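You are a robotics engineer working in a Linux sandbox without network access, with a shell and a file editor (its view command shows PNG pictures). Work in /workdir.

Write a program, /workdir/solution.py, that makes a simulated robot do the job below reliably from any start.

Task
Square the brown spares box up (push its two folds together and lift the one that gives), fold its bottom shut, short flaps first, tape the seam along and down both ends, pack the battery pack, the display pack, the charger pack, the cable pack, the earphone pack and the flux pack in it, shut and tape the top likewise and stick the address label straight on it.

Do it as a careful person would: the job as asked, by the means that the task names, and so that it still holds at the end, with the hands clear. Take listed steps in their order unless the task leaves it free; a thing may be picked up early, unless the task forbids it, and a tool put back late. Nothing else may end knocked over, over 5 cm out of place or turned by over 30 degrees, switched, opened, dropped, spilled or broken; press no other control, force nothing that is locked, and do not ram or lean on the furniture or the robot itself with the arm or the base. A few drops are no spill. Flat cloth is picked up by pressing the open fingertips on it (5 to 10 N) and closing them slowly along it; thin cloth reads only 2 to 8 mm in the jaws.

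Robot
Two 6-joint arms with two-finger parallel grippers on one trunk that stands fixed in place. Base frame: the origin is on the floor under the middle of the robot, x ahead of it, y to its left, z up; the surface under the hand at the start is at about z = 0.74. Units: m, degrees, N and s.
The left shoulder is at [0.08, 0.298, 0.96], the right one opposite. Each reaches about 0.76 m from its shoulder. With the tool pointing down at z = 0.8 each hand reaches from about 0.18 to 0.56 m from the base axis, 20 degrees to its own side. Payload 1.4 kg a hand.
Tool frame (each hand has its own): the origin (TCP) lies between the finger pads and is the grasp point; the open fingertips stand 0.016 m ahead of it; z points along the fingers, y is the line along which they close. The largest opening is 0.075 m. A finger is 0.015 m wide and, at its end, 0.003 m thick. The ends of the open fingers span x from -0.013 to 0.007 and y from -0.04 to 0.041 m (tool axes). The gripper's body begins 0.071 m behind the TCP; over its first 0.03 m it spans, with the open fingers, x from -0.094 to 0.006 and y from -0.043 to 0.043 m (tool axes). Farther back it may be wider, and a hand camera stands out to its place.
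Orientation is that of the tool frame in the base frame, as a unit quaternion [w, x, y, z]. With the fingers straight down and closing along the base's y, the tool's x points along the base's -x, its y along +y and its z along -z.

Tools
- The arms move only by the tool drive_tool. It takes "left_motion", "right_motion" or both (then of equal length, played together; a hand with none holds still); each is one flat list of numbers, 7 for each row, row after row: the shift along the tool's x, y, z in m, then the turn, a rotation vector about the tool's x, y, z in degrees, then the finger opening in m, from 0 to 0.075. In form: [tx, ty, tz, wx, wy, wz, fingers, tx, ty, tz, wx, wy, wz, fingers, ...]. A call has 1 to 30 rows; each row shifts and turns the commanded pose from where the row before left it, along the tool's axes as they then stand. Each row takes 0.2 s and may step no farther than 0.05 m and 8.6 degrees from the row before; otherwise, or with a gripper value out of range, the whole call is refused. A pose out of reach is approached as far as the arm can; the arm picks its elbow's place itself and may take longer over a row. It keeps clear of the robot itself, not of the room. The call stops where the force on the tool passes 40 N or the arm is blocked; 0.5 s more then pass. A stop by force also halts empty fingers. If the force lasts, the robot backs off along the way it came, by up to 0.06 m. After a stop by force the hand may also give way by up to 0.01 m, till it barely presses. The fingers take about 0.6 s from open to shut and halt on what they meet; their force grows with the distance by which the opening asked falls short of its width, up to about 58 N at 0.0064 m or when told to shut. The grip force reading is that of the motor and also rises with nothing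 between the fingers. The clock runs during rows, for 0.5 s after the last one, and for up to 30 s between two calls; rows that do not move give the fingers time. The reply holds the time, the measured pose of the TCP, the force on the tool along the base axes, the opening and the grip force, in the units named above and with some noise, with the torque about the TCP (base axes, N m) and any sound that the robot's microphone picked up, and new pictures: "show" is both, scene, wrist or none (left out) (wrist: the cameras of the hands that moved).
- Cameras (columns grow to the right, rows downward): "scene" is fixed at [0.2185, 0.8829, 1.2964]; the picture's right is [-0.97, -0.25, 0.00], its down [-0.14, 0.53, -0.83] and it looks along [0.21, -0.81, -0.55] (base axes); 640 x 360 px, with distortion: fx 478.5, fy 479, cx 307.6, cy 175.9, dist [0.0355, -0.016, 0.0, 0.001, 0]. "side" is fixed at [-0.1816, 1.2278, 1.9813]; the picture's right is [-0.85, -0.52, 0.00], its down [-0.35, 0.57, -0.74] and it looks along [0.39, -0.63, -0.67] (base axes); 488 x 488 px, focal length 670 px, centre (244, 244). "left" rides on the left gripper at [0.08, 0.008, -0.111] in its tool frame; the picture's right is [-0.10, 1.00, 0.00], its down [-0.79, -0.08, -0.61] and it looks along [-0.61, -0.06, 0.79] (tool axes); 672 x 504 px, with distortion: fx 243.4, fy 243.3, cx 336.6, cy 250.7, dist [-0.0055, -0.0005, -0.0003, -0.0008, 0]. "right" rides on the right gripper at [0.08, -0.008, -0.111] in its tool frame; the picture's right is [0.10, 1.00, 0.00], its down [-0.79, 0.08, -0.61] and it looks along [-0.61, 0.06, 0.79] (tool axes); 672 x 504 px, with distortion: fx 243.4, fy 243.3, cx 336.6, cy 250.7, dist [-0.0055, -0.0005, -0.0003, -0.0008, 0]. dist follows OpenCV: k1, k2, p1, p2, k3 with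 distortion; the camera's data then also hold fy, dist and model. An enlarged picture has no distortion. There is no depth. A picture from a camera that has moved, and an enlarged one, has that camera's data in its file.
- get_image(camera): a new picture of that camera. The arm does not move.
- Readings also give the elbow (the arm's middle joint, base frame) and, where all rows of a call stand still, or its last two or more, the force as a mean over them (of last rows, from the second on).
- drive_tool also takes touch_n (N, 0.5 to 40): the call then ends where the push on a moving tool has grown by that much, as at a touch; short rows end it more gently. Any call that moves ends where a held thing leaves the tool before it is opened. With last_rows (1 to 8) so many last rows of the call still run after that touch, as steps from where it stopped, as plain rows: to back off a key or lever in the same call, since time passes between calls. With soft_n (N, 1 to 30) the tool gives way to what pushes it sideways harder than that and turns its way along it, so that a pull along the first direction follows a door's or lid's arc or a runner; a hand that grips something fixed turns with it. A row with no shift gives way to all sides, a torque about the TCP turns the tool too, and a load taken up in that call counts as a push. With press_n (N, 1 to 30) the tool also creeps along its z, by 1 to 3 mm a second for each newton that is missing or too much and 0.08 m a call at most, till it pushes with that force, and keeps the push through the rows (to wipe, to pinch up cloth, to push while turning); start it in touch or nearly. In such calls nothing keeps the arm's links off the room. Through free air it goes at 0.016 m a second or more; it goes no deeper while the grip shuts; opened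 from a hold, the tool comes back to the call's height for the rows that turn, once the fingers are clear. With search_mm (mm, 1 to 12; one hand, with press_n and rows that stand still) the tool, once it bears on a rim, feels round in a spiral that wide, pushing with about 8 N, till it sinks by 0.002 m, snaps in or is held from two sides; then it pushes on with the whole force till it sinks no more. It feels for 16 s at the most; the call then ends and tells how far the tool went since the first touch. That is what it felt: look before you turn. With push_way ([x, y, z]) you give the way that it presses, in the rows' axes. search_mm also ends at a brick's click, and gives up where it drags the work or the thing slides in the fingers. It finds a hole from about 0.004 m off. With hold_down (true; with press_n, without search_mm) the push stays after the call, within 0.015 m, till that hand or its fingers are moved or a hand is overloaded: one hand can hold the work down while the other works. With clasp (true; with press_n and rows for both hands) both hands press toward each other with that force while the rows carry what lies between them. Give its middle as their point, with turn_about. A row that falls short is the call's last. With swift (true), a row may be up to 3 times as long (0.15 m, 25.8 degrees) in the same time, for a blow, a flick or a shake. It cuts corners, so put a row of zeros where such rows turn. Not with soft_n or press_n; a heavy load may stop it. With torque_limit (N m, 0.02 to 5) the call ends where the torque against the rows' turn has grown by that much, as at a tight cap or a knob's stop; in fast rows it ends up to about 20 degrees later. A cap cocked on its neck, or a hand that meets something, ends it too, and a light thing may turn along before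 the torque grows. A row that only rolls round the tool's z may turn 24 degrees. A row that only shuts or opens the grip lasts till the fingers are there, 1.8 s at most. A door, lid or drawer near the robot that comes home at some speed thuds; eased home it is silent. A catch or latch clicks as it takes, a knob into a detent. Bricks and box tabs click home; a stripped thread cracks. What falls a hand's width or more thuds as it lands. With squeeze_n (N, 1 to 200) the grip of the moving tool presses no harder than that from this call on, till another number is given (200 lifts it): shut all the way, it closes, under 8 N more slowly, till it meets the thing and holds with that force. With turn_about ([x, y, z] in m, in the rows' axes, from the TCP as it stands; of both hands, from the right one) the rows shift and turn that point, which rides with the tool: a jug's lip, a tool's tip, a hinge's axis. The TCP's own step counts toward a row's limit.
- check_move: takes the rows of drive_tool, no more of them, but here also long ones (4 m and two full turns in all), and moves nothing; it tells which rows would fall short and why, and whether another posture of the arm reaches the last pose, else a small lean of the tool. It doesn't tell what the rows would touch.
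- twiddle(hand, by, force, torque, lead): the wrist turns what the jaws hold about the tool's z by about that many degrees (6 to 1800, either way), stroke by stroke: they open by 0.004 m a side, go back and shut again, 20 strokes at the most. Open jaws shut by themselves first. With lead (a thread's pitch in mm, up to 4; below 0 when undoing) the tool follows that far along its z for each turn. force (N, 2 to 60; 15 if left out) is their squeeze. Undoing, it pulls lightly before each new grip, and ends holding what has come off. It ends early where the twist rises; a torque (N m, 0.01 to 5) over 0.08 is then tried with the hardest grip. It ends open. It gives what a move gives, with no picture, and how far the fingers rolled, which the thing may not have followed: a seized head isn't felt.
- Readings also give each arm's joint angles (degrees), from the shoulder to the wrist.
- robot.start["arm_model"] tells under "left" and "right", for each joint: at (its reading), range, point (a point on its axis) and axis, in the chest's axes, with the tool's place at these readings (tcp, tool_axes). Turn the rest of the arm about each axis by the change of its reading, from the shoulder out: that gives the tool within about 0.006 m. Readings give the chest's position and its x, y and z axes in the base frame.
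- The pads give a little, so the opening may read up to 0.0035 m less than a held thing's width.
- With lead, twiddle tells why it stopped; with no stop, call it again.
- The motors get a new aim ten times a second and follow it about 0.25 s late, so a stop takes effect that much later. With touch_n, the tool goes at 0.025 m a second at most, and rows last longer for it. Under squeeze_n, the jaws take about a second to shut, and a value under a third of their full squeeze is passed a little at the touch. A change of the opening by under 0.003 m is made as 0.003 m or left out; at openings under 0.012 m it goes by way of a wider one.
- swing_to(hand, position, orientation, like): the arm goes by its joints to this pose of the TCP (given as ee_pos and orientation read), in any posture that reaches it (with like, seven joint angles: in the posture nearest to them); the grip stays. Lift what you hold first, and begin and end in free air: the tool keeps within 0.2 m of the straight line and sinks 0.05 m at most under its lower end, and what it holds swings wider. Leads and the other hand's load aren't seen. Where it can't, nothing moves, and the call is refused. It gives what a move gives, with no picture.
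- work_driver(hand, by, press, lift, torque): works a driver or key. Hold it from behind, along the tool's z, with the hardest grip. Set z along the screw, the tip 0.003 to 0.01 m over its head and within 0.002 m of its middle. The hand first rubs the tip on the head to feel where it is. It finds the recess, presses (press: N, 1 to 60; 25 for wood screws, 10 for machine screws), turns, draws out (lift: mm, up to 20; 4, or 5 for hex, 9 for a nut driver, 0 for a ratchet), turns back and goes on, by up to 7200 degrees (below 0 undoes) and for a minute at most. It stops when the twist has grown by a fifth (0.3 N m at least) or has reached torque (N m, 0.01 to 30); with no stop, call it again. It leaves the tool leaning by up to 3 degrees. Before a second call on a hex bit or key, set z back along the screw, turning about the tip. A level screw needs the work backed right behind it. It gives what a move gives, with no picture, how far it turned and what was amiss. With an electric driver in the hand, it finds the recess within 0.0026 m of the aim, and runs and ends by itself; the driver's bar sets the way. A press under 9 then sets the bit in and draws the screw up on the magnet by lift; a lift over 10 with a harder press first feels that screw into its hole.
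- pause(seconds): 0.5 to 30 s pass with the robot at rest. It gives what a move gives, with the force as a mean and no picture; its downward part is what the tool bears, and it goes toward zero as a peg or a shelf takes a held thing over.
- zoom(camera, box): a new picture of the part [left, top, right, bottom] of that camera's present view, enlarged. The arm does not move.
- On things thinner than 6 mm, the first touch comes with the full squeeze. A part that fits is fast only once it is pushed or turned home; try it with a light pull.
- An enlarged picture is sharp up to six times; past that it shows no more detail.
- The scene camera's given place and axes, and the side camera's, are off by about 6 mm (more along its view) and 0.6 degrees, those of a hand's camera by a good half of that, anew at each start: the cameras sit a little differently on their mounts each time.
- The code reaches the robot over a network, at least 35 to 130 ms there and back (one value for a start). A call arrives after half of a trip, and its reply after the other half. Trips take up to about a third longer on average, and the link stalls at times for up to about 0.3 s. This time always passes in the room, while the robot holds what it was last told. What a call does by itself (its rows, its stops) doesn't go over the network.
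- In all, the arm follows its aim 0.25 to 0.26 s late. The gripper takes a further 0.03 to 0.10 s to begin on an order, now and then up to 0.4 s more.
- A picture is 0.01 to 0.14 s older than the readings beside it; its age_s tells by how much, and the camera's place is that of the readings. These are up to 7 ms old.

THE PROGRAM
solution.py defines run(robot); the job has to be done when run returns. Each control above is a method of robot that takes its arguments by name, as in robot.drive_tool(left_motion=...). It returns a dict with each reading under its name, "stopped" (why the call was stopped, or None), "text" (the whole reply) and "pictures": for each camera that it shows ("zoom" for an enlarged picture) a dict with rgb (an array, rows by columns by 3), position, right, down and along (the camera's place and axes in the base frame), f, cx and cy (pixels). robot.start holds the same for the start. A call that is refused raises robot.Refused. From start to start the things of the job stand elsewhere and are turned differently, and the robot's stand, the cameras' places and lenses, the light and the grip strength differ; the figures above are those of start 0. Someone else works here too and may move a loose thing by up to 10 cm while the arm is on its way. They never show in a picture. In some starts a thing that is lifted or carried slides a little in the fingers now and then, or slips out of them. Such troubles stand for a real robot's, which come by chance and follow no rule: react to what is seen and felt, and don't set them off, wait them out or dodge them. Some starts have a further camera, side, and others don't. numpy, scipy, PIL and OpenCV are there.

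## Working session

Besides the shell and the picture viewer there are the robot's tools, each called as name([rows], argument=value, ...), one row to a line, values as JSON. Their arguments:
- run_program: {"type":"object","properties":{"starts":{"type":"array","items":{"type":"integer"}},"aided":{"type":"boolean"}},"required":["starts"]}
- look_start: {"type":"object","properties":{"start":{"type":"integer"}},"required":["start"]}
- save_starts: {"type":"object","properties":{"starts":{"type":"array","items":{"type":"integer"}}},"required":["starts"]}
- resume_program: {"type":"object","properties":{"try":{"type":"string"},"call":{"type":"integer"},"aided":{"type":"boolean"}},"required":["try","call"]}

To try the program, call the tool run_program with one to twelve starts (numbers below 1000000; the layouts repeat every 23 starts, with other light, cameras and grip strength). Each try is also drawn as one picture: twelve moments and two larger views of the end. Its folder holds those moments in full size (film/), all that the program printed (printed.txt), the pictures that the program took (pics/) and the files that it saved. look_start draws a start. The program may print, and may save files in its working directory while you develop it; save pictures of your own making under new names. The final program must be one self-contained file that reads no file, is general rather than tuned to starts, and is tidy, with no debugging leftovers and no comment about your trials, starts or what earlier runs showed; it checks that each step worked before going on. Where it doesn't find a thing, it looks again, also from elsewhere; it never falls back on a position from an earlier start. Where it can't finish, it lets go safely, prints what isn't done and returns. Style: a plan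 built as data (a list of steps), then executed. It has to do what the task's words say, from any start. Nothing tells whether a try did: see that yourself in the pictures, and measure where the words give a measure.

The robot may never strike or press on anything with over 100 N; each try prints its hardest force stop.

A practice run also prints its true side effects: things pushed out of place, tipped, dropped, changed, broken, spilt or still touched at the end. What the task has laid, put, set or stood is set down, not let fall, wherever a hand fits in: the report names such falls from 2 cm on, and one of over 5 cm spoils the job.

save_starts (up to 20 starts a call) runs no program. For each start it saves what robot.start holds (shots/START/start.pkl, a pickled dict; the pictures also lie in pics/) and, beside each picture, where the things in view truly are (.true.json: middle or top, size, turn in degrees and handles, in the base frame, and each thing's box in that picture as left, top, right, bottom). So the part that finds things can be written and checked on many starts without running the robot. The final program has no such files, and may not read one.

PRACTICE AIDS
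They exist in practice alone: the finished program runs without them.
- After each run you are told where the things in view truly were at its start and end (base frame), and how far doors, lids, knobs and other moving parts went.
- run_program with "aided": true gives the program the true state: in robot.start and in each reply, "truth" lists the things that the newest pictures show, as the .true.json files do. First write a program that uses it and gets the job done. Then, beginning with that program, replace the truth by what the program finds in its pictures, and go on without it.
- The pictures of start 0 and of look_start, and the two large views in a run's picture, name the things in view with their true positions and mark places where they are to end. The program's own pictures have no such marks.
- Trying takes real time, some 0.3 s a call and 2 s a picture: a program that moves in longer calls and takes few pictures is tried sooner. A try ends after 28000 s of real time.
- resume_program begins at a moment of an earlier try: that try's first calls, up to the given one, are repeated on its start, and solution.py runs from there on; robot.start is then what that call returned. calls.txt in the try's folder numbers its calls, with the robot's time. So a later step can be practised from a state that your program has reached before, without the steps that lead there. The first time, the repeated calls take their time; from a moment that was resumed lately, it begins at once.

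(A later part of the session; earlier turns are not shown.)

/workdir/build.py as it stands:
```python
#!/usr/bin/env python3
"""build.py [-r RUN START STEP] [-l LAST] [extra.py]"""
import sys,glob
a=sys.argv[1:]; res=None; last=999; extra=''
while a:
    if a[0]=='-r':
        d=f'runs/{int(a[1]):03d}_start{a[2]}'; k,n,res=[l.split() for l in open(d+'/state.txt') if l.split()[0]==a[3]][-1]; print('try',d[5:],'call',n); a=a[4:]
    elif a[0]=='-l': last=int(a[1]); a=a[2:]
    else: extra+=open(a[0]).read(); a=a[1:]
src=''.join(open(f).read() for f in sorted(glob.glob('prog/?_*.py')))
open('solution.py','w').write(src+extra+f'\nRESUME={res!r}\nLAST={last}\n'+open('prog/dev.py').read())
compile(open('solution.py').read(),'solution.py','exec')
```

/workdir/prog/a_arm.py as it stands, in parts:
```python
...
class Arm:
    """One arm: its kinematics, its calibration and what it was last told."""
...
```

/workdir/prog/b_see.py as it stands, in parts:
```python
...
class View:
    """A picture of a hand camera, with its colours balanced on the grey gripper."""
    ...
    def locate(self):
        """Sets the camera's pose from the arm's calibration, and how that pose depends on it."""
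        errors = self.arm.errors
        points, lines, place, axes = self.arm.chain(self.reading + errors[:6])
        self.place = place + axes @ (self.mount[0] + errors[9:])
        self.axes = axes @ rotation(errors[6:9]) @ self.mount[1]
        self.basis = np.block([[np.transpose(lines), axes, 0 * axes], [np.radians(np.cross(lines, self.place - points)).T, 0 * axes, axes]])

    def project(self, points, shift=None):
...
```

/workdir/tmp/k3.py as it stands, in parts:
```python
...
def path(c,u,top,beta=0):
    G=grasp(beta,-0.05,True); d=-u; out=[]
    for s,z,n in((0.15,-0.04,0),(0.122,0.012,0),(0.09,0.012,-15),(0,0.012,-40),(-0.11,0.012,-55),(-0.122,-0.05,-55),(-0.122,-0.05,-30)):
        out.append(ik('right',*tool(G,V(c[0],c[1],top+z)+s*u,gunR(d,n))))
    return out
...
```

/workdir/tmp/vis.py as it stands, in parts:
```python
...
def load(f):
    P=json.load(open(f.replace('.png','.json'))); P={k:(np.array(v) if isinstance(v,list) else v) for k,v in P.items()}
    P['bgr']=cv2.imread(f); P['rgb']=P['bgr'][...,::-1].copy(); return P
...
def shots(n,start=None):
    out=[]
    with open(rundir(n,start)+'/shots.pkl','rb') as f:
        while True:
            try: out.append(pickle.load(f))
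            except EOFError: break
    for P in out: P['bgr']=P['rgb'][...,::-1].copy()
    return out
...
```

```bash
cd /workdir && cat exp/h.py; cat src/ctl0.py | head -130
```

```text
def look(b,pic=False):
    b.T={k:v for k,v in b.T.items() if not k.startswith('box')}; b.call('get_image',camera='side'); T=dict(b.T); boxrep(b); b.T={**T,**b.T}
    t=b.T.get('box inside')
    if t: print('   inside',t['top'],t['yaw'])
def tip(b,h): p,R=b.pose(h); return p+R@TIP
def boxpose(b,hinge=0.909):
    t=b.T['box inside']; c=V(*t['top']); c[2]=hinge; u=az(t['yaw']); u*=-np.sign(u[1]); return c,u,cross(Z,u)
def clasp(b,m,u,gap,F=0,**k):
    v=cross(Z,u); H=lambda s: frame(s*u*0.6-0.75*Z+0.33*v,-v)
    b.move(left=(*tipP(m-(0.1135+gap)*u,H(1)),0),right=(*tipP(m+(0.1135+gap)*u,H(-1)),0),push=dict(left=(TIP,F*u),right=(TIP,-F*u)),**k)
GF=grasp(0,-0.05,True); RT=GF[1].T@(ROLLER-GF[0])
def gunrep(b,tag,c,u,cam='scene'):
    v=cross(Z,u); m,M=b.pose('right'); Rg=M@GF[1].T; r=m+M@RT-c
    old=b.T.pop('red tape gun',None); b.call('get_image',camera=cam); t=b.T.get('red tape gun'); s=''
    if t:
        hd=V(*t['handles'][0]); g=V(*t['centre']); pc=m+Rg@(-GF[0]); ph=m+Rg@(V(-0.094,-0.018,0)-GF[0])
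        s=f" centre err {((g-pc)@np.column_stack([u,v,Z])*1000).round()} handle err {((hd-ph)@np.column_stack([u,v,Z])*1000).round()}"
    F=V(*b.last['right_force']); bx=b.T['box']; 
    print(f"[{b.n}] {tag} roller uvz={(V(r@u,r@v,r[2])*1000).round()} n={np.degrees(np.arctan2(-Rg[2,1],-Rg[2,0])):.0f} Fuvz={V(F@u,F@v,F[2]).round(0)}{s} box {bx['centre']} {bx['yaw']} {bx['tilt']}",' '.join(f"{k[4].upper()}={t['now']:.0f}" for k,t in b.T.items() if k.startswith(('box front','box back')) and 'flap' in k and t['now']>5))
def lookat(b,h,cam,target,half=0.1,roll=0):
    """places the camera at cam, with the target in the clear upper part of the view"""
    a=unit(target-cam); side=unit(cross(Z,a)); 
    z=rot(side,-62)@a; R=frame(z,-cross(z,side)); 
    if R[2,0]>0: R=frame(z,cross(z,side))
    p=cam-R@V(0.08,0,-0.111); q,m=ik(h,p,R); print('lookat',q.round(),round(m)); b.swing(**{h:q}); b.zoom(h,target,half)
def compliance(h,q,point):
    J=np.array([torques(h,q,point,e) for e in np.eye(3)]); return np.radians(J/STIFF@J.T)
class Roll:
    """closed-loop roller: place along the path and sideways held by an adapted force, a set force along the normal"""
    def __init__(s,b,c,u): s.b=b; s.c=c; s.u=u; s.v=cross(Z,u); s.T=0; s.S=0; s.log=[]
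    def at(s):
        m,M=s.b.pose('right'); r=m+M@RT-s.c; return V(r@s.u,r@s.v,r[2])
    def world(s,a): return a[0]*s.u+a[1]*s.v+a[2]*Z
    def step(s,p,a,n,N,gain=0.6,free=False,rows=1):
        """p: place (u,v,z); a: the normal's angle, 0 first wall, 90 top, 180 last wall"""
        b=s.b; nr=V(cosd(a),0,sind(a)); t=V(-sind(a),0,cosd(a)); p=np.array(p,float)
        if not free: p=p+nr*np.clip((s.at()-p)@nr,-0.012,0.012)
        F=s.world(-N*nr+s.T*t+s.S*Y)
        b.play(dict(right=[(*tool(GF,s.c+s.world(p),gunR(-s.u,n)),0,(RT,F))]*rows))
        e=p-s.at(); e-=nr*(e@nr); dF=np.linalg.solve(compliance('right',b.want['right'],RT),s.world(e))
        Fm=V(*b.last['right_force'])+V(0,0,3.6); snd=[l[7:] for l in b.last['text'].split('\n') if l.startswith('heard')]
        print(f"{b.n} a={a:.0f} n={n:.0f} at={(s.at()*1000).round()} e={e@t*1000:.0f},{e[1]*1000:.0f} N={N:.1f} T={s.T:.1f} S={s.S:.1f} Fn={Fm@s.world(nr):.0f} Ft={Fm@s.world(t):.0f}",*snd)
        s.T+=gain*dF@s.world(t); s.S+=gain*dF@s.v
        return e@t
def fit(h,t,z,x,need=8):
    """tool pose with the tips at t, leaned forward as far as the wrist needs it"""
    e=unit((t-V(0.06,0.3*SIDE[h],0))*V(1,1,0)); best=None
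    for lean in np.arange(0,0.8,0.04):
        R=frame(unit(z)+lean*e,x); m=ik(h,*tipP(t,R))[1]
        if m>=need: return tipP(t,R)
        if best is None or m>best[0]: best=m,R
    return tipP(t,best[1])
def clasp(b,m,u,gap,F=0,**k):
    v=cross(Z,u)
    b.move(left=(*fit('left',m-(0.1135+gap)*u,u*0.6-0.75*Z+0.2*v,-v),0),right=(*fit('right',m+(0.1135+gap)*u,-u*0.6-0.75*Z+0.2*v,-v),0),push=dict(left=(TIP,F*u),right=(TIP,-F*u)),**k)
def servo(b,F,gain=0.6,fmax=14,rows=1,tag='',**goals):
    b.play({h:[(t-R@o,R,g,(o,F[h]))]*rows for h,(t,R,g,o) in goals.items()}); s=''
    for h,(t,R,g,o) in goals.items():
        p,M=b.pose(h); e=t-(p+M@o); s+=f' {h[0]} e={(e@b.A*1000).round()} F={(F[h]@b.A).round(1)}'
        f=F[h]+gain*np.linalg.solve(compliance(h,b.want[h],o),e); F[h]=f*min(1,fmax/np.linalg.norm(f))
    print(b.n,tag,s)
def put(t,R,g,o): return t-R@o,R,g
def point(b,h,o): p,M=b.pose(h); return p+M@o
def fold(b,c,w,H,R,g,o,beta,S,Rs,gs,os,r=0.055,half=0.075):
    """folds the flap on the side w of the box with hand H while S backs the other wall"""
    u=cross(w,Z); back=c-(half+0.002)*w-0.012*Z; f=1.5; fr=fu=0; Fs=np.zeros(3); phi=-6; shift=0
    off=lambda p: 0.002+(0.075-r)*np.tan(np.radians(max(beta-p,0)))
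    for k in range(40):
        aim=min(phi+12,93); e=Z*cosd(aim)-w*sind(aim); n=w*cosd(aim)+Z*sind(aim)
        hinge=c+(half+shift)*w; t=hinge+r*e+off(aim)*n
        model=np.interp(aim,[0,10,50],[0,2,6]); F=-(f+model)*n+fr*e+fu*u
        b.play({H:[(t-R@o,R,g,(o,F))],S:[(back-Rs@os,Rs,gs,(os,Fs-w*(F@w)*0.85))]})
        es=back-point(b,S,os); shift=np.clip(-es@w,-0.02,0.02); d=point(b,H,o)-c-(half+shift)*w
        raw=np.degrees(np.arctan2(-d@w,d[2])); rad=np.hypot(d@w,d[2]); P=np.arange(-30,120.); last=phi
        phi=np.interp(raw,P-np.degrees(np.arctan2([off(p) for p in P],r)),P)
        er=(np.hypot(r,off(phi))-rad)*(Z*cosd(phi)-w*sind(phi))-u*(d@u)
        dF=0.6*np.linalg.solve(compliance(H,b.want[H],o),er); fr=np.clip(fr+dF@e,-4,4); fu=np.clip(fu+dF@u,-3,3)
        f=np.clip(f+0.12*(8-(phi-last)),-3,8)
        Fs=Fs+0.4*np.linalg.solve(compliance(S,b.want[S],os),es); Fs=np.clip(Fs,-3,3)
        print(f'{b.n} phi={phi:.0f} r={rad*1000:.0f} u={d@u*1000:.0f} shift={shift*1000:.0f} f={f+model:.1f} fr={fr:.1f} Fs={(Fs@b.A).round(1)}')
        if k%4==3: boxrep(b)
        if phi>80 and phi-last<1.5: break
    b.call('pause',seconds=3); boxrep(b)
    t=point(b,H,o); b.move(**{H:put(t,R,g,o),S:put(back-0.02*w,Rs,gs,os)},n=2); b.move(**{H:put(t+0.075*Z,R,g,o)},step=0.015)
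def holdA(b,c,u,at=-0.02,N=22):
    v=cross(Z,u); R=frame(u*sind(45)-Z*cosd(45),-u); t=c+at*u
    b.move(left=put(t+0.075*Z,R,0.07,TIP)); b.move(left=put(t+0.04*Z,R,0.07,TIP),step=0.012)
    F=np.zeros(3)
    for z,f,g in((0.03,2,0.07),(0.02,7,0.06),(0.01,12,0.05),(0,16,0.044),(0,N,0.044)):
        b.play(dict(left=[(*put(t+z*Z,R,g,TIP),(TIP,F-f*Z))]*2)); e=(t-tip(b,'left')); print(b.n,'hold',(e@b.A*1000).round(),end=''); e[2]=0
        F+=0.6*np.linalg.solve(compliance('left',b.want['left'],TIP),e); boxrep(b)
def pickgun(b,gun):
    H='right'; g=V(*gun['centre']); Rg=rot(Z,gun['yaw']); p,R=g+Rg@GF[0],Rg@GF[1]
    b.move(right=(V(0.34,-0.16,1.0),frame(-Z+0.4*X,-X),0.05))
    q=ik(H,p+0.1*Z,R)[0]; b.swing(right=q); b.move(right=(p+0.03*Z,R)); b.move(right=(p-0.002*Z,R),step=0.008); b.grip(H,0); b.rep('grip',[H])
    b.load[H]=(4.8,V(0.08,0,0))
    b.move(right=(p+0.14*Z,R))
def holdB(b,c,u,at=-0.01,N=18):
    v=cross(Z,u); R=frame(u*0.45-Z-0.55*v,-u); t=c+at*u+0.058*v; p,M=b.goal('left')
    b.move(left=(p,M),n=2); b.move(left=(p+0.015*Z,M),n=1); b.move(left=put(t+0.015*Z,R,0,TIP)); b.move(left=put(t+0.002*Z,R,0,TIP),n=2)
    F=np.zeros(3)
    for f in (3,9,N):
        b.play(dict(left=[(*put(t,R,0,TIP),(TIP,F-f*Z))]*2)); e=(t-tip(b,'left')); print(b.n,'holdB',(e@b.A*1000).round()); e[2]=0
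        F+=0.6*np.linalg.solve(compliance('left',b.want['left'],TIP),e)
def parkgun(b,gun):
    H='right'; g=V(*gun['centre']); Rg=rot(Z,gun['yaw']); p,R=g+Rg@GF[0],Rg@GF[1]
    b.swing(right=ik(H,p+0.16*Z,R)[0]); b.move(right=(p+0.03*Z,R)); b.rep('above',[H]); b.move(right=(p,R),step=0.006); b.load[H]=None; b.move(right=(p,R),n=3); b.rep('down',[H])
    b.grip(H,0.05); b.move(right=(p+0.1*Z,R)); b.swing(right=ik(H,V(0.34,-0.2,1.0),frame(-Z+0.4*X,-X))[0])
def shove(b,c0,yaw0,c1,yaw1,z,F=3):
    u=az(yaw0); m=V(*c0[:2],z)
    clasp(b,m+V(0,0,0.99-z),u,0.04); clasp(b,m,u,0.015); clasp(b,m,u,0,F,n=3)
    for k in np.linspace(0,1,int(abs(yaw1-yaw0)/8)+3)[1:]: clasp(b,V(*(c0[:2]+(c1[:2]-c0[:2])*k),z),az(yaw0+(yaw1-yaw0)*k),0,F,n=2)
    m=V(*c1[:2],z); u=az(yaw1); clasp(b,m,u,0.02,n=3); return m,u
def yawof(u): return np.degrees(np.arctan2(u[1],u[0]))
def home(b,*hs): b.move(**{h:(V(0.33,0.24*SIDE[h],1.0),frame(-Z+0.4*X,-X)) for h in hs})
def pick(b,t,off=0.008,depth=0.009):
    c=V(*t['centre']); top=c+Z*t['size'][2]/2; e=unit((c-V(0.06,0.3,0))*V(1,1,0)); best=None
    for lean in range(0,45,3):
        for k in (90,-90):
            x=az(t['yaw']+k); R=frame(-Z*cosd(lean)+x*np.sign(x@e)*sind(lean),x); p=tipP(top+off*x-depth*Z,R)[0]; m=min(ik('left',p+dz*Z,R)[1] for dz in(0,0.04))
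            if best is None or m>best[0]: best=m,p,R,lean
        if best[0]>5: break
    m,p,R,lean=best; print('pick',t['name'],round(m),lean); b.g['left']=0.07
    up=fit('left',p+0.2*Z,R[:,2],R[:,0]); b.swing(left=ik('left',*up)[0]); b.move(left=(p+0.035*Z,R)); b.move(left=(p,R),step=0.012); b.trim('left'); b.rep('at',['left'])
    b.grip('left',0,squeeze_n=14); b.move(left=(p+0.04*Z,R)); b.move(left=up); print('   held',b.last['left_grip_width'],b.last['left_grasp_force'])
def place(b,c,u,du,row,z,g):
    v=cross(Z,u); x=row*v; R=frame(-Z+0.16*x+0.0*u,x); t=V(*c[:2],0)+du*u; H='left'
    b.swing(left=ik(H,*fit(H,t+0.02*x+0.96*Z,R[:,2],x))[0]); b.move(left=fit(H,t+0.025*x+0.89*Z,R[:,2],x,4)); b.move(left=fit(H,t+0.04*x+0.85*Z,R[:,2],x,4),step=0.015); b.move(left=tipP(t+0.04*x+max(z,0.8)*Z,R),step=0.012); b.trim(H)
    b.move(left=tipP(t+0.04*x+z*Z,R),step=0.008); b.rep('low',[H]); b.zoom('scene',c,0.16)
    b.grip(H,g+0.006); b.move(left=fit(H,t+0.04*x+0.85*Z,R[:,2],x,4),step=0.02); b.move(left=fit(H,t+0.025*x+0.96*Z,R[:,2],x))
def boxpose(b,hinge=0.909):
    t=b.T['box']; u=az(t['yaw']); u*=-np.sign(u[1]); v=cross(Z,u); f=V(*t['centre'])
    o=[V(*b.T[k]['centre']) for k in('box left wall','box back wall','box right wall') if k in b.T][0]
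    c=f+0.0755*v*np.sign((o-f)@v); c[2]=hinge; return c,u,v
def place(b,c,u,du,row,t,floor):
    v=cross(Z,u); x=row*v; R=frame(-Z+0.16*x,x); m=V(*c[:2],0)+du*u; H='left'; w,l,h=t['size']; out=0.069-l/2+0.011; z=floor+h-0.008
    b.swing(left=ik(H,*fit(H,m+0.02*x+0.96*Z,R[:,2],x))[0]); b.move(left=fit(H,m+0.025*x+0.89*Z,R[:,2],x,4)); b.move(left=fit(H,m+(out-0.008)*x+0.85*Z,R[:,2],x,4),step=0.015); zz=min(z+0.028,max(z+0.004,0.80))
    b.move(left=tipP(m+(out-0.008)*x+zz*Z,R),step=0.012); b.trim(H); b.move(left=tipP(m+(out+0.004)*x+zz*Z,R),n=3)
    b.move(left=tipP(m+(out+0.001)*x+(z-0.002)*Z,R),step=0.008); b.rep('low',[H])
    b.grip(H,w+0.007); b.move(left=fit(H,m+(out-0.005)*x+0.85*Z,R[:,2],x,4),step=0.02); b.move(left=fit(H,m+0.025*x+0.96*Z,R[:,2],x))
def shorts(b,c,u,top=150,roll=0):
    v=cross(Z,u)
    def F(s,phi,r,out=0,f=0):
        tilt=np.interp(phi,[90,150],[18,12]); t=c+s*u*(0.11+out-r*sind(phi))+Z*r*cosd(phi)+0.003*v; h='left' if s<0 else 'right'
        return (*fit(h,t,-Z*cosd(tilt)-s*u*sind(tilt)+0.25*v,-v*cosd(roll)+s*u*sind(roll),4),0,(TIP,-f*(s*u*cosd(phi)+Z*sind(phi))))
    both=lambda P:{h:[F(s,p,r,0,f) for p,r,f in P] for h,s in(('left',-1),('right',1))}
    b.move(left=F(-1,0,0.12,out=0.03)[:3],right=F(1,0,0.12,out=0.03)[:3]); b.move(left=F(-1,0,0.055,out=0.02)[:3],right=F(1,0,0.055,out=0.02)[:3])
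    for a,e in((0,45),(45,90),(90,top-7)):
        b.play(both([(p,np.interp(p,[0,60,150],[0.055,0.052,0.044]),np.interp(p,[0,30,150],[2,7,7])) for p in np.arange(a,e,7.5)+7.5])); b.rep(e); look(b)
    b.call('pause',seconds=8); look(b); b.zoom('side',c,0.2)
    for P in(((145,0.048,3),(137,0.053,1),(130,0.058,0)),((120,0.064,0),(110,0.068,0),(100,0.068,0),(85,0.068,0),(60,0.06,0),(30,0.06,0))):
        b.play(both(P))
    b.move(left=F(-1,0,0.12,out=0.03)[:3],right=F(1,0,0.12,out=0.03)[:3]); look(b)
BAND=V(0.25,1.0,0.8,1.12,1.05,0.75)
STIFF=np.radians(1)*V(80,80,80,10,10,10)
TIP=V(0,0,0.016)
class B:
    def __init__(s,robot):
        s.r=robot; s.last=robot.start; s.T={}; s.n=0; s.pics=[]
        s.load={h:None for h in SIDE}
        if RESUME:
            st=RESUME; s.n=st['n']; s.g=st['g']; s.T=st['T']; s.fixed=st['fixed']; s.last=st['last']
            s.aim={h:np.array(q) for h,q in st['aim'].items()}; s.want={h:np.array(q) for h,q in st['want'].items()}
            s.load={h:l and (l[0],np.array(l[1])) for h,l in st['load'].items()}
        else:
            s.fixed={c:{k:(v.tolist() if hasattr(v,'tolist') else v) for k,v in P.items() if k!='rgb'} for c,P in robot.start['pictures'].items()}
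            s.aim={h:s.q(h) for h in SIDE}; s.want={h:s.q(h) for h in SIDE}; s.g={h:0.075 for h in SIDE}
        s.note(robot.start)
    def save(s):
        with open('state.jsonl','a') as f: f.write(json.dumps(dict(n=s.n,g=s.g,aim={h:q.tolist() for h,q in s.aim.items()},want={h:q.tolist() for h,q in s.want.items()},load={h:l and (l[0],l[1].tolist()) for h,l in s.load.items()},T=s.T,fixed=s.fixed,last={k:v for k,v in s.last.items() if k not in('pictures','text','truth','arm_model')}))+'\n')
    def note(s,r):
        for t in r.get('truth',[]) or []: s.T[t['name'].replace('brown spares ','')]=t
    def q(s,h): return ik(h,np.array(s.last[h+'_ee_pos']),quat2R(s.last[h+'_orientation']))[0]*0.5+0.5*six(s.last[h+'_joint angles'])
    def pose(s,h): return fk(h,s.q(h))
    def goal(s,h): return fk(h,s.want[h])
    def rep(s,tag,hs=('left','right')):
        for h in hs:
            p,R=s.pose(h); cp,cR=s.goal(h)
            print(f"[{s.n}] {tag} {h[0]} tip={(p+R@TIP).round(3)} e={((p-cp)*1000).round(0)} re={rvec(R@cR.T).round(0)} F={s.last[h+'_force']} g={s.last[h+'_grip_width']}")
    def call(s,name,**a):
        s.n+=1; r=getattr(s.r,name)(**a); s.note(r)
        if 'left_ee_pos' in r: s.last=r
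        if name!='zoom':
            ex=[l for l in r['text'].split('\n') if not l.startswith(('left','right','chest','clock','taken','stops so far','heard'))]
            if ex: print('   TEXT',ex)
        for c,P in (r.get('pictures') or {}).items():
            cam=a.get('camera',c)
            with open('shots.pkl','ab') as f: pickle.dump(dict(P,cam=cam,n=s.n,q={h:s.q(h) for h in SIDE},aim=dict(s.aim),g={h:s.last[h+'_grip_width'] for h in SIDE},truth=r.get('truth')),f)
        s.save()
        return r
    def zoom(s,cam,p,half):
        if cam in SIDE:
            t,R=s.pose(cam); sg=SIDE[cam]
            P=dict(position=t+R@V(0.08,0.008*sg,-0.111),right=R@V(-0.1*sg,1,0),down=R@V(-0.79,-0.08*sg,-0.61),along=R@V(-0.61,-0.06*sg,0.79),f=243.4,cx=336.6,cy=250.7); w,hh=672,504
        else: P={k:np.array(v) for k,v in s.fixed[cam].items()}; hh,w=(360,640) if cam=='scene' else (488,488)
        d=np.array(p)-P['position']; z=d@P['along']; u=P['cx']+P['f']*(d@P['right'])/z; v=P['cy']+P['f']*(d@P['down'])/z
        a=min(max(P['f']*half/z,w/12),w/2-1); b=a*hh/w
        u=np.clip(u,a,w-a); v=np.clip(v,b,hh-b)
        return s.call('zoom',camera=cam,box=[int(u-a),int(v-b),int(u+a),int(v+b)])
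    def move(s,step=0.03,turn=7,show=None,n=None,push={},**goals):
        N=1
        for h,(p,R,*g) in goals.items():
            p0,R0=s.goal(h)
            N=max(N,int(np.ceil(np.linalg.norm(np.array(p)-p0)/step)),int(np.ceil(np.linalg.norm(rvec(R0.T@R))/turn)))
        if n: N=n
        paths={}
        for h,(p,R,*g) in goals.items():
            p0,R0=s.goal(h); rv=rvec(R0.T@R)
            paths[h]=[(p0+(np.array(p)-p0)*k/N,R0@expm(rv*k/N),g[0] if g else s.g[h]) for k in range(1,N+1)]
        return s.play(paths,show,push)
    def play(s,paths,show=None,push={}):
        J={}
        for h,P in paths.items():
            sol=[ik(h,p,R) for p,R,*_ in P]; m=[x[1] for x in sol]
            if min(m)<0: print('   REACH',h,np.argmin(m),len(m),round(min(m)),sol[np.argmin(m)][0].round(0))
            J[h]=[(x[0],w[2],w[3] if len(w)>3 else push.get(h)) for x,w in zip(sol,P)]
        return s.joints(J,show)
    def swing(s,show=None,**goals):
        N=max(int(np.abs(q-s.want[h]).max()/6)+1 for h,q in goals.items())
        return s.joints({h:[(s.want[h]+(q-s.want[h])*k/N,s.g[h],None) for k in range(1,N+1)] for h,q in goals.items()},show)
    def joints(s,J,show=None,**kw):
        A={}
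        for h,P in J.items():
            at=s.q(h); lead=None; A[h]=[]
            for q,g,f in P:
                ff=np.zeros(6)
                if s.load[h]: ff+=torques(h,q,s.load[h][1],s.load[h][0]*Z)/STIFF
                if f is not None: ff+=torques(h,q,f[0],f[1])/STIFF
                go=np.abs(q-at)>0.08
                lead=np.where(go,BAND*0.95*np.sign(q-at),0 if lead is None else lead); at=np.where(go,q,at)
                A[h].append((np.clip(q+lead+ff,LO+0.3,HI-0.3),g))
            s.want[h]=P[-1][0]
        return s.send(A,show,**kw)
    def send(s,A,show=None,**kw):
        rows={h:[] for h in A}; aims={h:[] for h in A}; prev=dict(s.aim)
        for k in range(len(next(iter(A.values())))):
            m=1
            for h in A:
                (p0,R0),(p,R)=fk(h,prev[h]),fk(h,A[h][k][0])
                m=max(m,int(np.linalg.norm(p-p0)/0.045)+1,int(np.linalg.norm(rvec(R0.T@R))/8)+1)
            for h in A:
                q0=prev[h]
                for i in range(1,m+1):
                    q=q0+(A[h][k][0]-q0)*i/m; (p0,R0),(p,R)=fk(h,prev[h]),fk(h,q)
                    rows[h].append([*(R0.T@(p-p0)),*rvec(R0.T@R),A[h][k][1]]); aims[h].append(q); prev[h]=q
        N=len(next(iter(rows.values())))
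        for i in range(0,N,30):
            a=dict(kw)
            for h in A:
                a[h+'_motion']=[float(v) for r in rows[h][i:i+30] for v in r]; s.aim[h]=aims[h][i:i+30][-1]; s.g[h]=rows[h][i:i+30][-1][6]
            if show and i+30>=N: a['show']=show
            s.call('drive_tool',**a)
            if s.last['stopped']:
                print('   STOP',s.last['stopped'])
                for h in SIDE: s.aim[h]=s.q(h); s.want[h]=s.q(h)
                s.save(); break
        return s.last
    def grip(s,h,g,show=None,**kw): return s.send({h:[(s.aim[h],g)]*2},show,**kw)
    def trim(s,*hs,show=None):
        """feeds the remaining joint errors back"""
        A={}
        for h in hs:
            e=s.want[h]-s.q(h); A[h]=[(s.aim[h]+e,s.g[h])]*2
        return s.send(A,show)
def tipP(t,R): return t-R@TIP,R
def boxrep(b,cam='scene'):
    old=b.T; b.T={}
    b.call('get_image',camera=cam); T=b.T; b.T={**old,**T}
    t=T.get('box',{}); N={k.replace('back','kack'):v['now'] for k,v in T.items() if 'now' in v}
    th=[v if 'kack' not in k else round(180-v,1) for k,v in N.items() if 'wall' in k]
    print('   box',t.get('centre'),t.get('yaw'),t.get('tilt'),'th',th[:1],' '.join(f"{''.join(w[0] for w in k.split()[1:3]).upper()}={v:.0f}" for k,v in sorted(N.items()) if 'flap' in k and abs(v)>2))
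ROLLER=V(0.1415,-0.0505,0)
def grasp(beta,gx=-0.07,flip=False):
    z=V(sind(beta),0,-cosd(beta)); x=V(-cosd(beta),0,-sind(beta))
    return V(gx,-0.018,-0.009),frame(z,-x if flip else x)
def gunR(d,n):
    gx=-Z*cosd(n)+d*sind(n); gy=-Z*sind(n)-d*cosd(n)
    return np.column_stack([gx,gy,cross(gx,gy)])
def tool(G,roller,Rg): return roller+Rg@(G[0]-ROLLER),Rg@G[1]
```

```bash
cd /workdir && cat tmp/vis.py tmp/m.py tmp/lay.py; ./build.py; ls runs | tail -3; df -h . | tail -1
```

```text
exec(open('/workdir/src/kin.py').read())
def load(f):
    P=json.load(open(f.replace('.png','.json'))); P={k:(np.array(v) if isinstance(v,list) else v) for k,v in P.items()}
    P['bgr']=cv2.imread(f); P['rgb']=P['bgr'][...,::-1].copy(); return P
def proj(P,X):
    d=np.asarray(X)-P['position']; z=d@P['along']; x=d@P['right']/z; y=d@P['down']/z
    if 'dist' in P:
        k1,k2,p1,p2,k3=P['dist']; r2=x*x+y*y; k=1+k1*r2+k2*r2**2+k3*r2**3
        x,y=x*k+2*p1*x*y+p2*(r2+2*x*x),y*k+p1*(r2+2*y*y)+2*p2*x*y
    return np.stack([P['cx']+P['f']*x,P['cy']+P.get('fy',P['f'])*y],-1)
def rect(P,o,ex,ey,xr,yr,res=0.00025,grid=0.01):
    xs=np.arange(*xr,res); ys=np.arange(yr[1],yr[0],-res)
    G=o+xs[None,:,None]*ex+ys[:,None,None]*ey; uv=proj(P,G).astype(np.float32)
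    im=cv2.remap(P['bgr'],uv[...,0],uv[...,1],cv2.INTER_CUBIC)
    if grid:
        ov=im.copy()
        for x in np.arange(np.ceil(xr[0]/grid)*grid,xr[1],grid):
            u=int(round((x-xr[0])/res)); cv2.line(ov,(u,0),(u,9999),(255,255,0),1); cv2.putText(im,f'{x*1000:.0f}',(u-8,10),0,0.33,(255,0,0))
        for y in np.arange(np.ceil(yr[0]/grid)*grid,yr[1],grid):
            v=int(round((yr[1]-y)/res)); cv2.line(ov,(0,v),(9999,v),(255,255,0),1); cv2.putText(im,f'{y*1000:.0f}',(0,v+3),0,0.33,(255,0,0))
        im=cv2.addWeighted(im,0.75,ov,0.25,0)
    return im
import glob
def rundir(n,start=None):
    return [r for r in sorted(glob.glob('/workdir/runs/*')) if int(r.split('/')[-1].split('_')[0])==n and (start is None or r.endswith(f'start{start}'))][0]
def shots(n,start=None):
    out=[]
    with open(rundir(n,start)+'/shots.pkl','rb') as f:
        while True:
            try: out.append(pickle.load(f))
            except EOFError: break
    for P in out: P['bgr']=P['rgb'][...,::-1].copy()
    return out
import sys; sys.path.insert(0,'/workdir/tmp')
from mont import montage
def strip(run,cam='scene',box=(180,0,430,220),sel=slice(None),cols=4,f=1.5,start=None):
    ims=[]
    for P in [P for P in shots(run,start) if P['cam']==cam and 'dist' in P][sel]:
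        im=cv2.resize(P['bgr'][box[1]:box[3],box[0]:box[2]],None,fx=f,fy=f,interpolation=cv2.INTER_CUBIC); cv2.putText(im,str(P['n']),(3,14),0,0.5,(0,255,255)); ims.append(im)
    while len(ims)%cols: ims.append(ims[0]*0)
    cv2.imwrite('/workdir/tmp/m.png',np.vstack([np.hstack(ims[i:i+cols]) for i in range(0,len(ims),cols)]))
#!/usr/bin/env python3
"""m.py RUN cols width [indices|all|name filters]: montage of a run's pictures (after the start's)"""
import sys,glob,os
sys.path.insert(0,'/workdir/tmp')
from mont import montage
if os.path.exists('tmp/m.png'): os.remove('tmp/m.png')
run=sys.argv[1]
runs=sorted(glob.glob('runs/*'),key=lambda r:int(r.split('/')[1].split('_')[0]))
d=runs[int(run)] if run.startswith('-') else [r for r in runs if int(r.split('/')[1].split('_')[0])==int(run)][0]
F=[f for f in sorted(glob.glob(d+'/pics/*.png')) if not os.path.basename(f).startswith('000')]
sel=sys.argv[4:]
if sel and sel[0]=='film': 
    F=sorted(glob.glob(d+'/film/*.png')); sel=sel[1:]
elif sel and sel[0]=='own':
    F=sorted(f for f in glob.glob(d+'/*.png')+glob.glob(d+'/*.jpg') if 'film' not in f); sel=sel[1:]
out=[]
for s in sel or ['all']:
    if s=='all': out+=F
    elif ':' in s: a,b=s.split(':'); out+=F[int(a) if a else None:int(b) if b else None]
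    elif s.lstrip('-').isdigit(): out.append(F[int(s)])
    else: out+=[f for f in F if s in os.path.basename(f)]
print(d,len(F),len(out))
montage(out,'tmp/m.png',int(sys.argv[2]),int(sys.argv[3]),[f'{F.index(f)}:{os.path.basename(f)[:-4]}' for f in out])
exec(open('/workdir/tmp/vis.py').read())
def truth(s):
    T={}
    for f in sorted(glob.glob(f'/workdir/shots/{s}/pics/*.true.json')):
        J=json.load(open(f)); J=J if isinstance(J,list) else J.get('things',J)
        for t in J: T[t['name'].replace('brown spares ','')]=t
    if 'box' not in T: t=T['box inside']; T['box']=dict(centre=list(V(*t['top'][:2],0.742)+0.042*cross(Z,az(t['yaw']))),yaw=t['yaw'])
    return T
if __name__=='__main__':
    S=300; tiles=[]
    for s in range(23):
        T=truth(s); im=np.full((230,390,3),255,np.uint8)
        px=lambda p:(int((0.7-p[1])*S),int(225-(p[0]-0.1)*S))
        def box(c,yaw,x0,x1,y0,y1,col,th=1):
            u=az(yaw);v=cross(Z,u);c=V(*c); P=[px(c+a*u+b*v) for a,b in((x0,y0),(x1,y0),(x1,y1),(x0,y1))]
            cv2.polylines(im,[np.array(P)],True,col,1) if th>0 else cv2.fillPoly(im,[np.array(P)],col)
        for y in(0.3,-0.3): cv2.circle(im,px((0.06,y)),int(0.53*S),(210,210,210),1)
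        t=T['box']; box(t['centre'],t['yaw'],-0.11,0.26,-0.123,0.123,(40,100,160)); box(t['centre'],t['yaw'],-0.11,0.11,-0.048,0.048,(40,100,160))
        for n,col in dict(battery=(200,60,0),display=(0,0,0),charger=(170,170,170),cable=(0,130,255),earphone=(0,160,0),flux=(160,0,160)).items():
            if n+' pack' in T: t=T[n+' pack']; a,b,_=t['size']; box(t['centre'],t['yaw'],-a/2,a/2,-b/2,b/2,col,-1)
        if 'address label' in T: t=T['address label']; box(t['centre'],t['yaw'],-0.038,0.038,-0.057,0.057,(0,0,0))
        if 'red tape gun' in T: t=T['red tape gun']; box(t['centre'],t['yaw'],-0.153,0.153,-0.06,0.06,(0,0,255))
        cv2.drawMarker(im,px((0.42,0)),(0,0,255)); cv2.putText(im,str(s)+(' side' if glob.glob(f'shots/{s}/pics/000_side.png') else ''),(3,14),0,0.5,(0,0,0)); cv2.rectangle(im,(0,0),(389,229),(0,0,0)); tiles.append(im)
        0 and print(s,T['box']['centre'][:2],T['box']['yaw'],[k for k in T if 'box' not in k and 'pack' not in k],[n for n in 'battery display charger cable earphone flux'.split() if n+' pack' not in T])
    tiles.append(tiles[0]*0)
    cv2.imwrite('tmp/m.png',np.vstack([np.hstack(tiles[i:i+4]) for i in range(0,24,4)]))
055_start12
056_start12
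057_start12
/dev/vda        252G  2.5G   79G   4% /
```

run_program(starts=[12,7,20], aided=true)

```text
start 12: the program ran to its end; ended at 67 s after 44 calls; force stops 0; side effects: none; picture: runs/058_start12/film.png
truly, at the start (base frame, m): brown spares box middle [0.317, 0.166, 0.742], turned -85.0 degrees; battery pack middle [0.385, 0.516, 0.751], turned 157.0 degrees; brown spares box inside top [0.275, 0.163, 0.818], turned -85.0 degrees; display pack middle [0.605, 0.454, 0.752], turned -148.0 degrees; charger pack middle [0.411, 0.372, 0.758], turned 83.0 degrees; cable pack middle [0.555, 0.154, 0.754], turned -22.0 degrees; earphone pack middle [0.569, 0.302, 0.755], turned 152.0 degrees; flux pack middle [0.527, 0.069, 0.756], turned 2.0 degrees; address label middle [0.509, -0.354, 0.815], turned -93.0 degrees; brown spares box left bottom flap middle [0.232, 0.194, 0.748], turned to 0.0 degrees (shut 90.0, open 0.0); brown spares box left wall middle [0.314, 0.201, 0.748], turned to 2.0 degrees (shut 90.0, open 0.0); brown spares box front bottom flap middle [0.231, 0.159, 0.742], turned to 0.0 degrees (shut 90.0, open 0.0); brown spares box left top flap middle [0.396, 0.209, 0.748], turned to 0.0 degrees (shut 90.0, open 0.0); label feeder middle [0.535, -0.355, 0.777], turned -93.0 degrees; brown spares box front top flap middle [0.403, 0.174, 0.742], turned to 0.0 degrees (shut 90.0, open 0.0); red tape gun middle [0.489, -0.195, 0.769], turned 7.0 degrees
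truly, at the end (base frame, m): brown spares box middle [0.317, 0.166, 0.742], turned -85.0 degrees; battery pack middle [0.385, 0.516, 0.751], turned 157.0 degrees; brown spares box inside top [0.275, 0.163, 0.818], turned -85.0 degrees; display pack middle [0.605, 0.454, 0.752], turned -148.0 degrees; charger pack middle [0.411, 0.372, 0.758], turned 83.0 degrees; cable pack middle [0.555, 0.154, 0.754], turned -22.0 degrees; earphone pack middle [0.569, 0.302, 0.755], turned 152.0 degrees; flux pack middle [0.527, 0.069, 0.756], turned 2.0 degrees; address label middle [0.509, -0.354, 0.815], turned -93.0 degrees; red tape gun middle [0.489, -0.195, 0.769], turned 7.0 degrees; label feeder middle [0.535, -0.355, 0.777], turned -93.0 degrees; brown spares box left wall middle [0.314, 0.201, 0.748], turned to 2.0 degrees (shut 90.0, open 0.0); brown spares box left top flap middle [0.396, 0.209, 0.748], turned to 0.0 degrees (shut 90.0, open 0.0); brown spares box left bottom flap middle [0.232, 0.194, 0.748], turned to 0.0 degrees (shut 90.0, open 0.0); brown spares box front top flap middle [0.403, 0.174, 0.742], turned to 0.0 degrees (shut 90.0, open 0.0); brown spares box back top flap middle [0.416, 0.025, 0.751], turned to 0.0 degrees (shut 90.0, open 0.0)
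truly, parts that move: brown spares box left bottom flap turns from 90 (shut) to 0 (open) degrees: 0 at the start, 0 to 0 on the way, 0 at the end; brown spares box left wall turns from 90 (shut) to 0 (open) degrees: 2 at the start, 2 to 2 on the way, 2 at the end; brown spares box front bottom flap turns from 90 (shut) to 0 (open) degrees: 0 at the start, 0 to 0 on the way, 0 at the end; brown spares box left top flap turns from 90 (shut) to 0 (open) degrees: 0 at the start, 0 to 0 on the way, 0 at the end; brown spares box front top flap turns from 90 (shut) to 0 (open) degrees: 0 at the start, 0 to 0 on the way, 0 at the end; brown spares box right wall turns from 90 (shut) to 0 (open) degrees: 2 at the start, 2 to 2 on the way, 2 at the end; brown spares box right top flap turns from 90 (shut) to 0 (open) degrees: -0 at the start, -0 to -0 on the way, -0 at the end; brown spares box right bottom flap turns from 90 (shut) to 0 (open) degrees: -0 at the start, -0 to -0 on the way, -0 at the end

start 7: the program ran to its end; ended at 66 s after 43 calls; force stops 0; side effects: none; picture: runs/058_start7/film.png
truly, at the start (base frame, m): brown spares box middle [0.36, 0.105, 0.742], turned -90.0 degrees; battery pack middle [0.23, 0.282, 0.751], turned -3.0 degrees; brown spares box inside top [0.318, 0.105, 0.818], turned -90.0 degrees; display pack middle [0.28, 0.461, 0.752], turned 34.0 degrees; charger pack middle [0.562, 0.052, 0.758], turned -112.0 degrees; cable pack middle [0.519, 0.193, 0.754], turned 179.0 degrees; earphone pack middle [0.546, -0.048, 0.755], turned 59.0 degrees; flux pack middle [0.316, 0.253, 0.756], turned 139.0 degrees; address label middle [0.495, -0.397, 0.815], turned -90.0 degrees; brown spares box back bottom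 flap middle [0.274, -0.045, 0.751], turned to 0.0 degrees (shut 90.0, open 0.0); brown spares box left bottom flap middle [0.278, 0.14, 0.748], turned to 0.0 degrees (shut 90.0, open 0.0); brown spares box left wall middle [0.36, 0.14, 0.748], turned to 2.0 degrees (shut 90.0, open 0.0); brown spares box back wall middle [0.36, -0.045, 0.751], turned to 178.0 degrees (shut 90.0, open 0.0); brown spares box front bottom flap middle [0.274, 0.105, 0.742], turned to 0.0 degrees (shut 90.0, open 0.0); brown spares box left top flap middle [0.442, 0.14, 0.748], turned to 0.0 degrees (shut 90.0, open 0.0); brown spares box back top flap middle [0.446, -0.045, 0.751], turned to 0.0 degrees (shut 90.0, open 0.0)
truly, at the end (base frame, m): brown spares box middle [0.36, 0.105, 0.742], turned -90.0 degrees; battery pack middle [0.23, 0.282, 0.751], turned -3.0 degrees; brown spares box inside top [0.318, 0.105, 0.818], turned -90.0 degrees; display pack middle [0.28, 0.461, 0.752], turned 34.0 degrees; charger pack middle [0.562, 0.052, 0.758], turned -112.0 degrees; cable pack middle [0.519, 0.193, 0.754], turned 179.0 degrees; earphone pack middle [0.546, -0.048, 0.755], turned 59.0 degrees; flux pack middle [0.316, 0.253, 0.756], turned 139.0 degrees; address label middle [0.495, -0.397, 0.815], turned -90.0 degrees; red tape gun middle [0.384, -0.249, 0.769], turned 2.0 degrees; brown spares box back top flap middle [0.446, -0.045, 0.751], turned to 0.0 degrees (shut 90.0, open 0.0); brown spares box back wall middle [0.36, -0.045, 0.751], turned to 178.0 degrees (shut 90.0, open 0.0); label feeder middle [0.521, -0.397, 0.777], turned -90.0 degrees; brown spares box back bottom flap middle [0.274, -0.045, 0.751], turned to 0.0 degrees (shut 90.0, open 0.0); brown spares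 box left bottom flap middle [0.278, 0.14, 0.748], turned to 0.0 degrees (shut 90.0, open 0.0); brown spares box left wall middle [0.36, 0.14, 0.748], turned to 2.0 degrees (shut 90.0, open 0.0)
truly, parts that move: brown spares box back bottom flap turns from 90 (shut) to 0 (open) degrees: 0 at the start, 0 to 0 on the way, 0 at the end; brown spares box left bottom flap turns from 90 (shut) to 0 (open) degrees: 0 at the start, 0 to 0 on the way, 0 at the end; brown spares box left wall turns from 90 (shut) to 0 (open) degrees: 2 at the start, 2 to 2 on the way, 2 at the end; brown spares box back wall turns from 90 (shut) to 0 (open) degrees: 178 at the start, 178 to 178 on the way, 178 at the end; brown spares box front bottom flap turns from 90 (shut) to 0 (open) degrees: 0 at the start, 0 to 0 on the way, 0 at the end; brown spares box left top flap turns from 90 (shut) to 0 (open) degrees: 0 at the start, 0 to 0 on the way, 0 at the end; brown spares box back top flap turns from 90 (shut) to 0 (open) degrees: 0 at the start, 0 to 0 on the way, 0 at the end; brown spares box front top flap turns from 90 (shut) to 0 (open) degrees: 0 at the start, 0 to 0 on the way, 0 at the end

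start 20: the program ran to its end; ended at 73 s after 44 calls; force stops 0; side effects: none; picture: runs/058_start20/film.png
truly, at the start (base frame, m): battery pack middle [0.302, 0.26, 0.751], turned -49.0 degrees; brown spares box inside top [0.263, 0.035, 0.818], turned -11.0 degrees; display pack middle [0.232, 0.398, 0.752], turned 173.0 degrees; charger pack middle [0.42, 0.289, 0.758], turned -93.0 degrees; cable pack middle [0.604, 0.397, 0.754], turned -44.0 degrees; earphone pack middle [0.308, 0.47, 0.755], turned -89.0 degrees; flux pack middle [0.375, 0.364, 0.756], turned 156.0 degrees; address label middle [0.313, -0.404, 0.815], turned -88.0 degrees; brown spares box left bottom flap middle [0.221, 0.002, 0.748], turned to 0.0 degrees (shut 90.0, open 0.0); brown spares box front bottom flap middle [0.255, -0.009, 0.742], turned to 0.0 degrees (shut 90.0, open 0.0); brown spares box left wall middle [0.237, 0.083, 0.748], turned to 2.0 degrees (shut 90.0, open 0.0); brown spares box back bottom flap middle [0.402, -0.037, 0.751], turned to 0.0 degrees (shut 90.0, open 0.0); brown spares box back wall middle [0.418, 0.048, 0.751], turned to 178.0 degrees (shut 90.0, open 0.0); brown spares box left top flap middle [0.252, 0.164, 0.748], turned to 0.0 degrees (shut 90.0, open 0.0); brown spares box front top flap middle [0.287, 0.161, 0.742], turned to 0.0 degrees (shut 90.0, open 0.0); brown spares box back top flap middle [0.435, 0.133, 0.751], turned to 0.0 degrees (shut 90.0, open 0.0)
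truly, at the end (base frame, m): battery pack middle [0.302, 0.26, 0.751], turned -49.0 degrees; brown spares box inside top [0.263, 0.035, 0.818], turned -11.0 degrees; display pack middle [0.232, 0.398, 0.752], turned 173.0 degrees; charger pack middle [0.42, 0.289, 0.758], turned -93.0 degrees; cable pack middle [0.604, 0.397, 0.754], turned -44.0 degrees; earphone pack middle [0.308, 0.47, 0.755], turned -89.0 degrees; flux pack middle [0.375, 0.364, 0.756], turned 156.0 degrees; address label middle [0.313, -0.404, 0.815], turned -88.0 degrees; red tape gun middle [0.395, -0.229, 0.769], turned -6.0 degrees; brown spares box back bottom flap middle [0.402, -0.037, 0.751], turned to 0.0 degrees (shut 90.0, open 0.0); label feeder middle [0.339, -0.403, 0.777], turned -88.0 degrees; brown spares box left top flap middle [0.252, 0.164, 0.748], turned to 0.0 degrees (shut 90.0, open 0.0); brown spares box front top flap middle [0.287, 0.161, 0.742], turned to 0.0 degrees (shut 90.0, open 0.0); yellow scrap tray middle [0.41, 0.575, 0.752], turned -90.0 degrees; brown spares box back wall middle [0.418, 0.048, 0.751], turned to 178.0 degrees (shut 90.0, open 0.0); brown spares box back top flap middle [0.435, 0.133, 0.751], turned to 0.0 degrees (shut 90.0, open 0.0)
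truly, parts that move: brown spares box left bottom flap turns from 90 (shut) to 0 (open) degrees: 0 at the start, 0 to 0 on the way, 0 at the end; brown spares box front bottom flap turns from 90 (shut) to 0 (open) degrees: 0 at the start, 0 to 0 on the way, 0 at the end; brown spares box left wall turns from 90 (shut) to 0 (open) degrees: 2 at the start, 2 to 2 on the way, 2 at the end; brown spares box back bottom flap turns from 90 (shut) to 0 (open) degrees: 0 at the start, 0 to 0 on the way, 0 at the end; brown spares box back wall turns from 90 (shut) to 0 (open) degrees: 178 at the start, 178 to 178 on the way, 178 at the end; brown spares box left top flap turns from 90 (shut) to 0 (open) degrees: 0 at the start, 0 to 0 on the way, 0 at the end; brown spares box front top flap turns from 90 (shut) to 0 (open) degrees: 0 at the start, 0 to 0 on the way, 0 at the end; brown spares box back top flap turns from 90 (shut) to 0 (open) degrees: 0 at the start, 0 to 0 on the way, 0 at the end
```

```bash
cd /workdir && for s in 12 7 20; do cat runs/058_start$s/log.txt | cut -c1-400; done
cat > tmp/off.py <<'E'
"""offline access to the program and to a run's pictures"""
import glob,pickle,os,sys,json,time
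exec(''.join(open(f).read() for f in sorted(glob.glob('/workdir/prog/?_*.py'))))
np.set_printoptions(suppress=True,precision=4,linewidth=200)
def log(*a): print(*[np.round(x,4) if isinstance(x,(float,np.ndarray)) else x for x in a])
def rdir(n,s=None): return sorted(glob.glob(f'/workdir/runs/{n:03d}_start{"*" if s is None else s}'))[0]
def raw(n,s=None):
    out=[]
    with open(rdir(n,s)+'/shots.pkl','rb') as f:
        while True:
            try: P=pickle.load(f)
            except EOFError: return out
            out.append(P)
def rgb(P): return cv2.imdecode(P['jpg'],1)
def views(n,s=None,sel=lambda P:True,errors_from=-1):
    R=raw(n,s); arms={'left':Arm('left',1),'right':Arm('right',-1)}; out=[]
    for P in R:
        if P['cam'] in arms and not P['zoom'] and sel(P):
            a=arms[P['cam']]; a.__dict__.update(P['arms'][a.name]); v=View(a,dict(P,rgb=rgb(P))); v.n=P['n']; v.truth={t['name'].replace('brown spares ',''):t for t in P['truth'] or []}; out.append(v)
    for a in arms.values(): a.__dict__.update(R[errors_from]['arms'][a.name])
    for v in out: v.locate()
    return out
def truth(V):
    T={}
    for v in V: T.update(v.truth)
    return T
def tile(ims,cols,w=None,labels=None,out='/workdir/tmp/m.png'):
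    ims=[np.clip(i,0,255).astype(np.uint8) for i in ims]; ims=[np.dstack([i]*3) if i.ndim==2 else i for i in ims]
    w=w or ims[0].shape[1]; ims=[cv2.resize(i,(w,round(w*i.shape[0]/i.shape[1])),interpolation=cv2.INTER_AREA if w<i.shape[1] else cv2.INTER_CUBIC) for i in ims]; h=max(i.shape[0] for i in ims)
    ims=[np.ascontiguousarray(np.pad(i,((0,h-i.shape[0]),(0,0),(0,0)))) for i in ims]
    for i,l in zip(ims,labels or []): cv2.putText(i,str(l),(3,13),0,0.45,(255,255,0))
    while len(ims)%cols: ims.append(ims[0]*0)
    cv2.imwrite(out,np.vstack([np.hstack(ims[i:i+cols]) for i in range(0,len(ims),cols)])[...,::-1])
def draw(v,solids,im=None,col=(0,255,0)):
    im=np.ascontiguousarray(np.clip(v.rgb,0,255).astype(np.uint8)) if im is None else im
    for s in solids:
        p=v.project(np.asarray(s)); cv2.polylines(im,[np.round(cv2.convexHull(np.clip(p,-3000,3000).astype(np.float32))*8).astype(np.int32)],True,col,1,cv2.LINE_AA,3)
    return im
def up(im): return im[::-1,::-1]
if os.path.exists('/workdir/tmp/m.png'): os.remove('/workdir/tmp/m.png')
E
cat > tmp/p.py <<'E'
#!/usr/bin/env python3
"""p.py RUN[:START] cols width [a:b | index | cam | n=a-b]"""
exec(open('/workdir/tmp/off.py').read())
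r=sys.argv[1].split(':'); R=raw(int(r[0]),r[1] if len(r)>1 else None); S=R
for s in sys.argv[4:]:
    if s.startswith('n='): a,b=s[2:].split('-'); S=[P for P in S if int(a)<=P['n']<=int(b)]
    elif ':' in s: S=S[slice(*[int(x) if x else None for x in s.split(':')])]
    elif s[0].isdigit(): S=[P for P in S if P['n'] in map(int,s.split(','))]
    elif s=='zoom': S=[P for P in S if P['zoom']]
    else: S=[P for P in S if P['cam'] in s.split(',')]
print(len(R),len(S)); tile([rgb(P) for P in S],int(sys.argv[2]),int(sys.argv[3]),[f"{P['n']} {P['cam']}" for P in S])
E
chmod +x tmp/p.py; tmp/p.py 58:12 6 280
```

```text
[0] ==== 0 find the box  clock 0
[9] rough 0.336 0.1 -86 0.8192 ([0.3273 0.09351 -84.55 2] [0.005012 0.003795 0.7571 0.009999] 0.8211 312)
[34] fine ([0.324 0.097 -84.33 2] [0.001636 0.002003 0.2928 0.009995] 0.8817 2080) ([-0.5976 0.4419 0.1196 -0.08906 0.9263 -1.015 0.3292 -0.27 -0.01085 0.0003306 0.0007447 0.0008407] [0.4526 -0.3034 -0.4832 -0.236 0.2553 -2.779 -0.1958 -0.02172 -0.05108 0.003608 -0.000126 -0.005013])
[44] done T: c= front=[0.317, 0.166, 0.742] yaw=-85.0 tilt=0 th=[2.0]  cpu 3.472
[0] ==== 0 find the box  clock 0
[9] rough 0.352 0.028 -90 0.708 ([0.3659 0.02534 -90.31 2] [0.004589 0.003955 0.7116 0.009999] 0.8122 333)
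[16] TEXT (the right forearm leant on something, up to 8 N)
[19] TEXT (the right forearm leant on something, up to 7 N)
[34] fine ([0.3666 0.02601 -90.44 2] [0.001592 0.002312 0.2915 0.009995] 0.832 2030) ([0.972 0.3785 -0.08681 -2.985 1.37 1.006 0.3241 -0.1783 0.06678 -0.001533 -0.002257 -0.002046] [-0.2511 -0.7186 -0.07966 -0.03627 1.196 -2.509 -0.1288 0.171 -0.03882 -0.001471 -4.244e-05 0.0005993])
[43] done T: c= front=[0.36, 0.105, 0.742] yaw=-90.0 tilt=0 th=[2.0]  cpu 3.438
[0] ==== 0 find the box  clock 0
[9] rough 0.356 0.048 -10 0.7627 ([0.3433 0.05883 -10.82 2] [0.008309 0.004521 1.243 0.009999] 0.8843 321)
[20] TEXT (the right forearm leant on something, up to 11 N stopped in row 13 (right hand): the arm was blocked; the commanded pose is now the measured one)
[35] fine ([0.3485 0.05272 -13.04 2] [0.001548 0.001993 0.2853 0.009992] 0.8729 2006) ([1.478 -0.1289 0.1417 -3.234 -0.8118 -0.04987 -0.1007 -0.2613 -0.09768 -0.001654 0.002434 -0.0009859] [-2.516 0.04496 0.2727 2.424 -0.1919 0.6565 0.04663 0.05033 -0.03138 -0.0003554 0.001109 -0.00505])
[44] done T: c= front=None yaw=None tilt=None th=[2.0]  cpu 3.479
26 26
```

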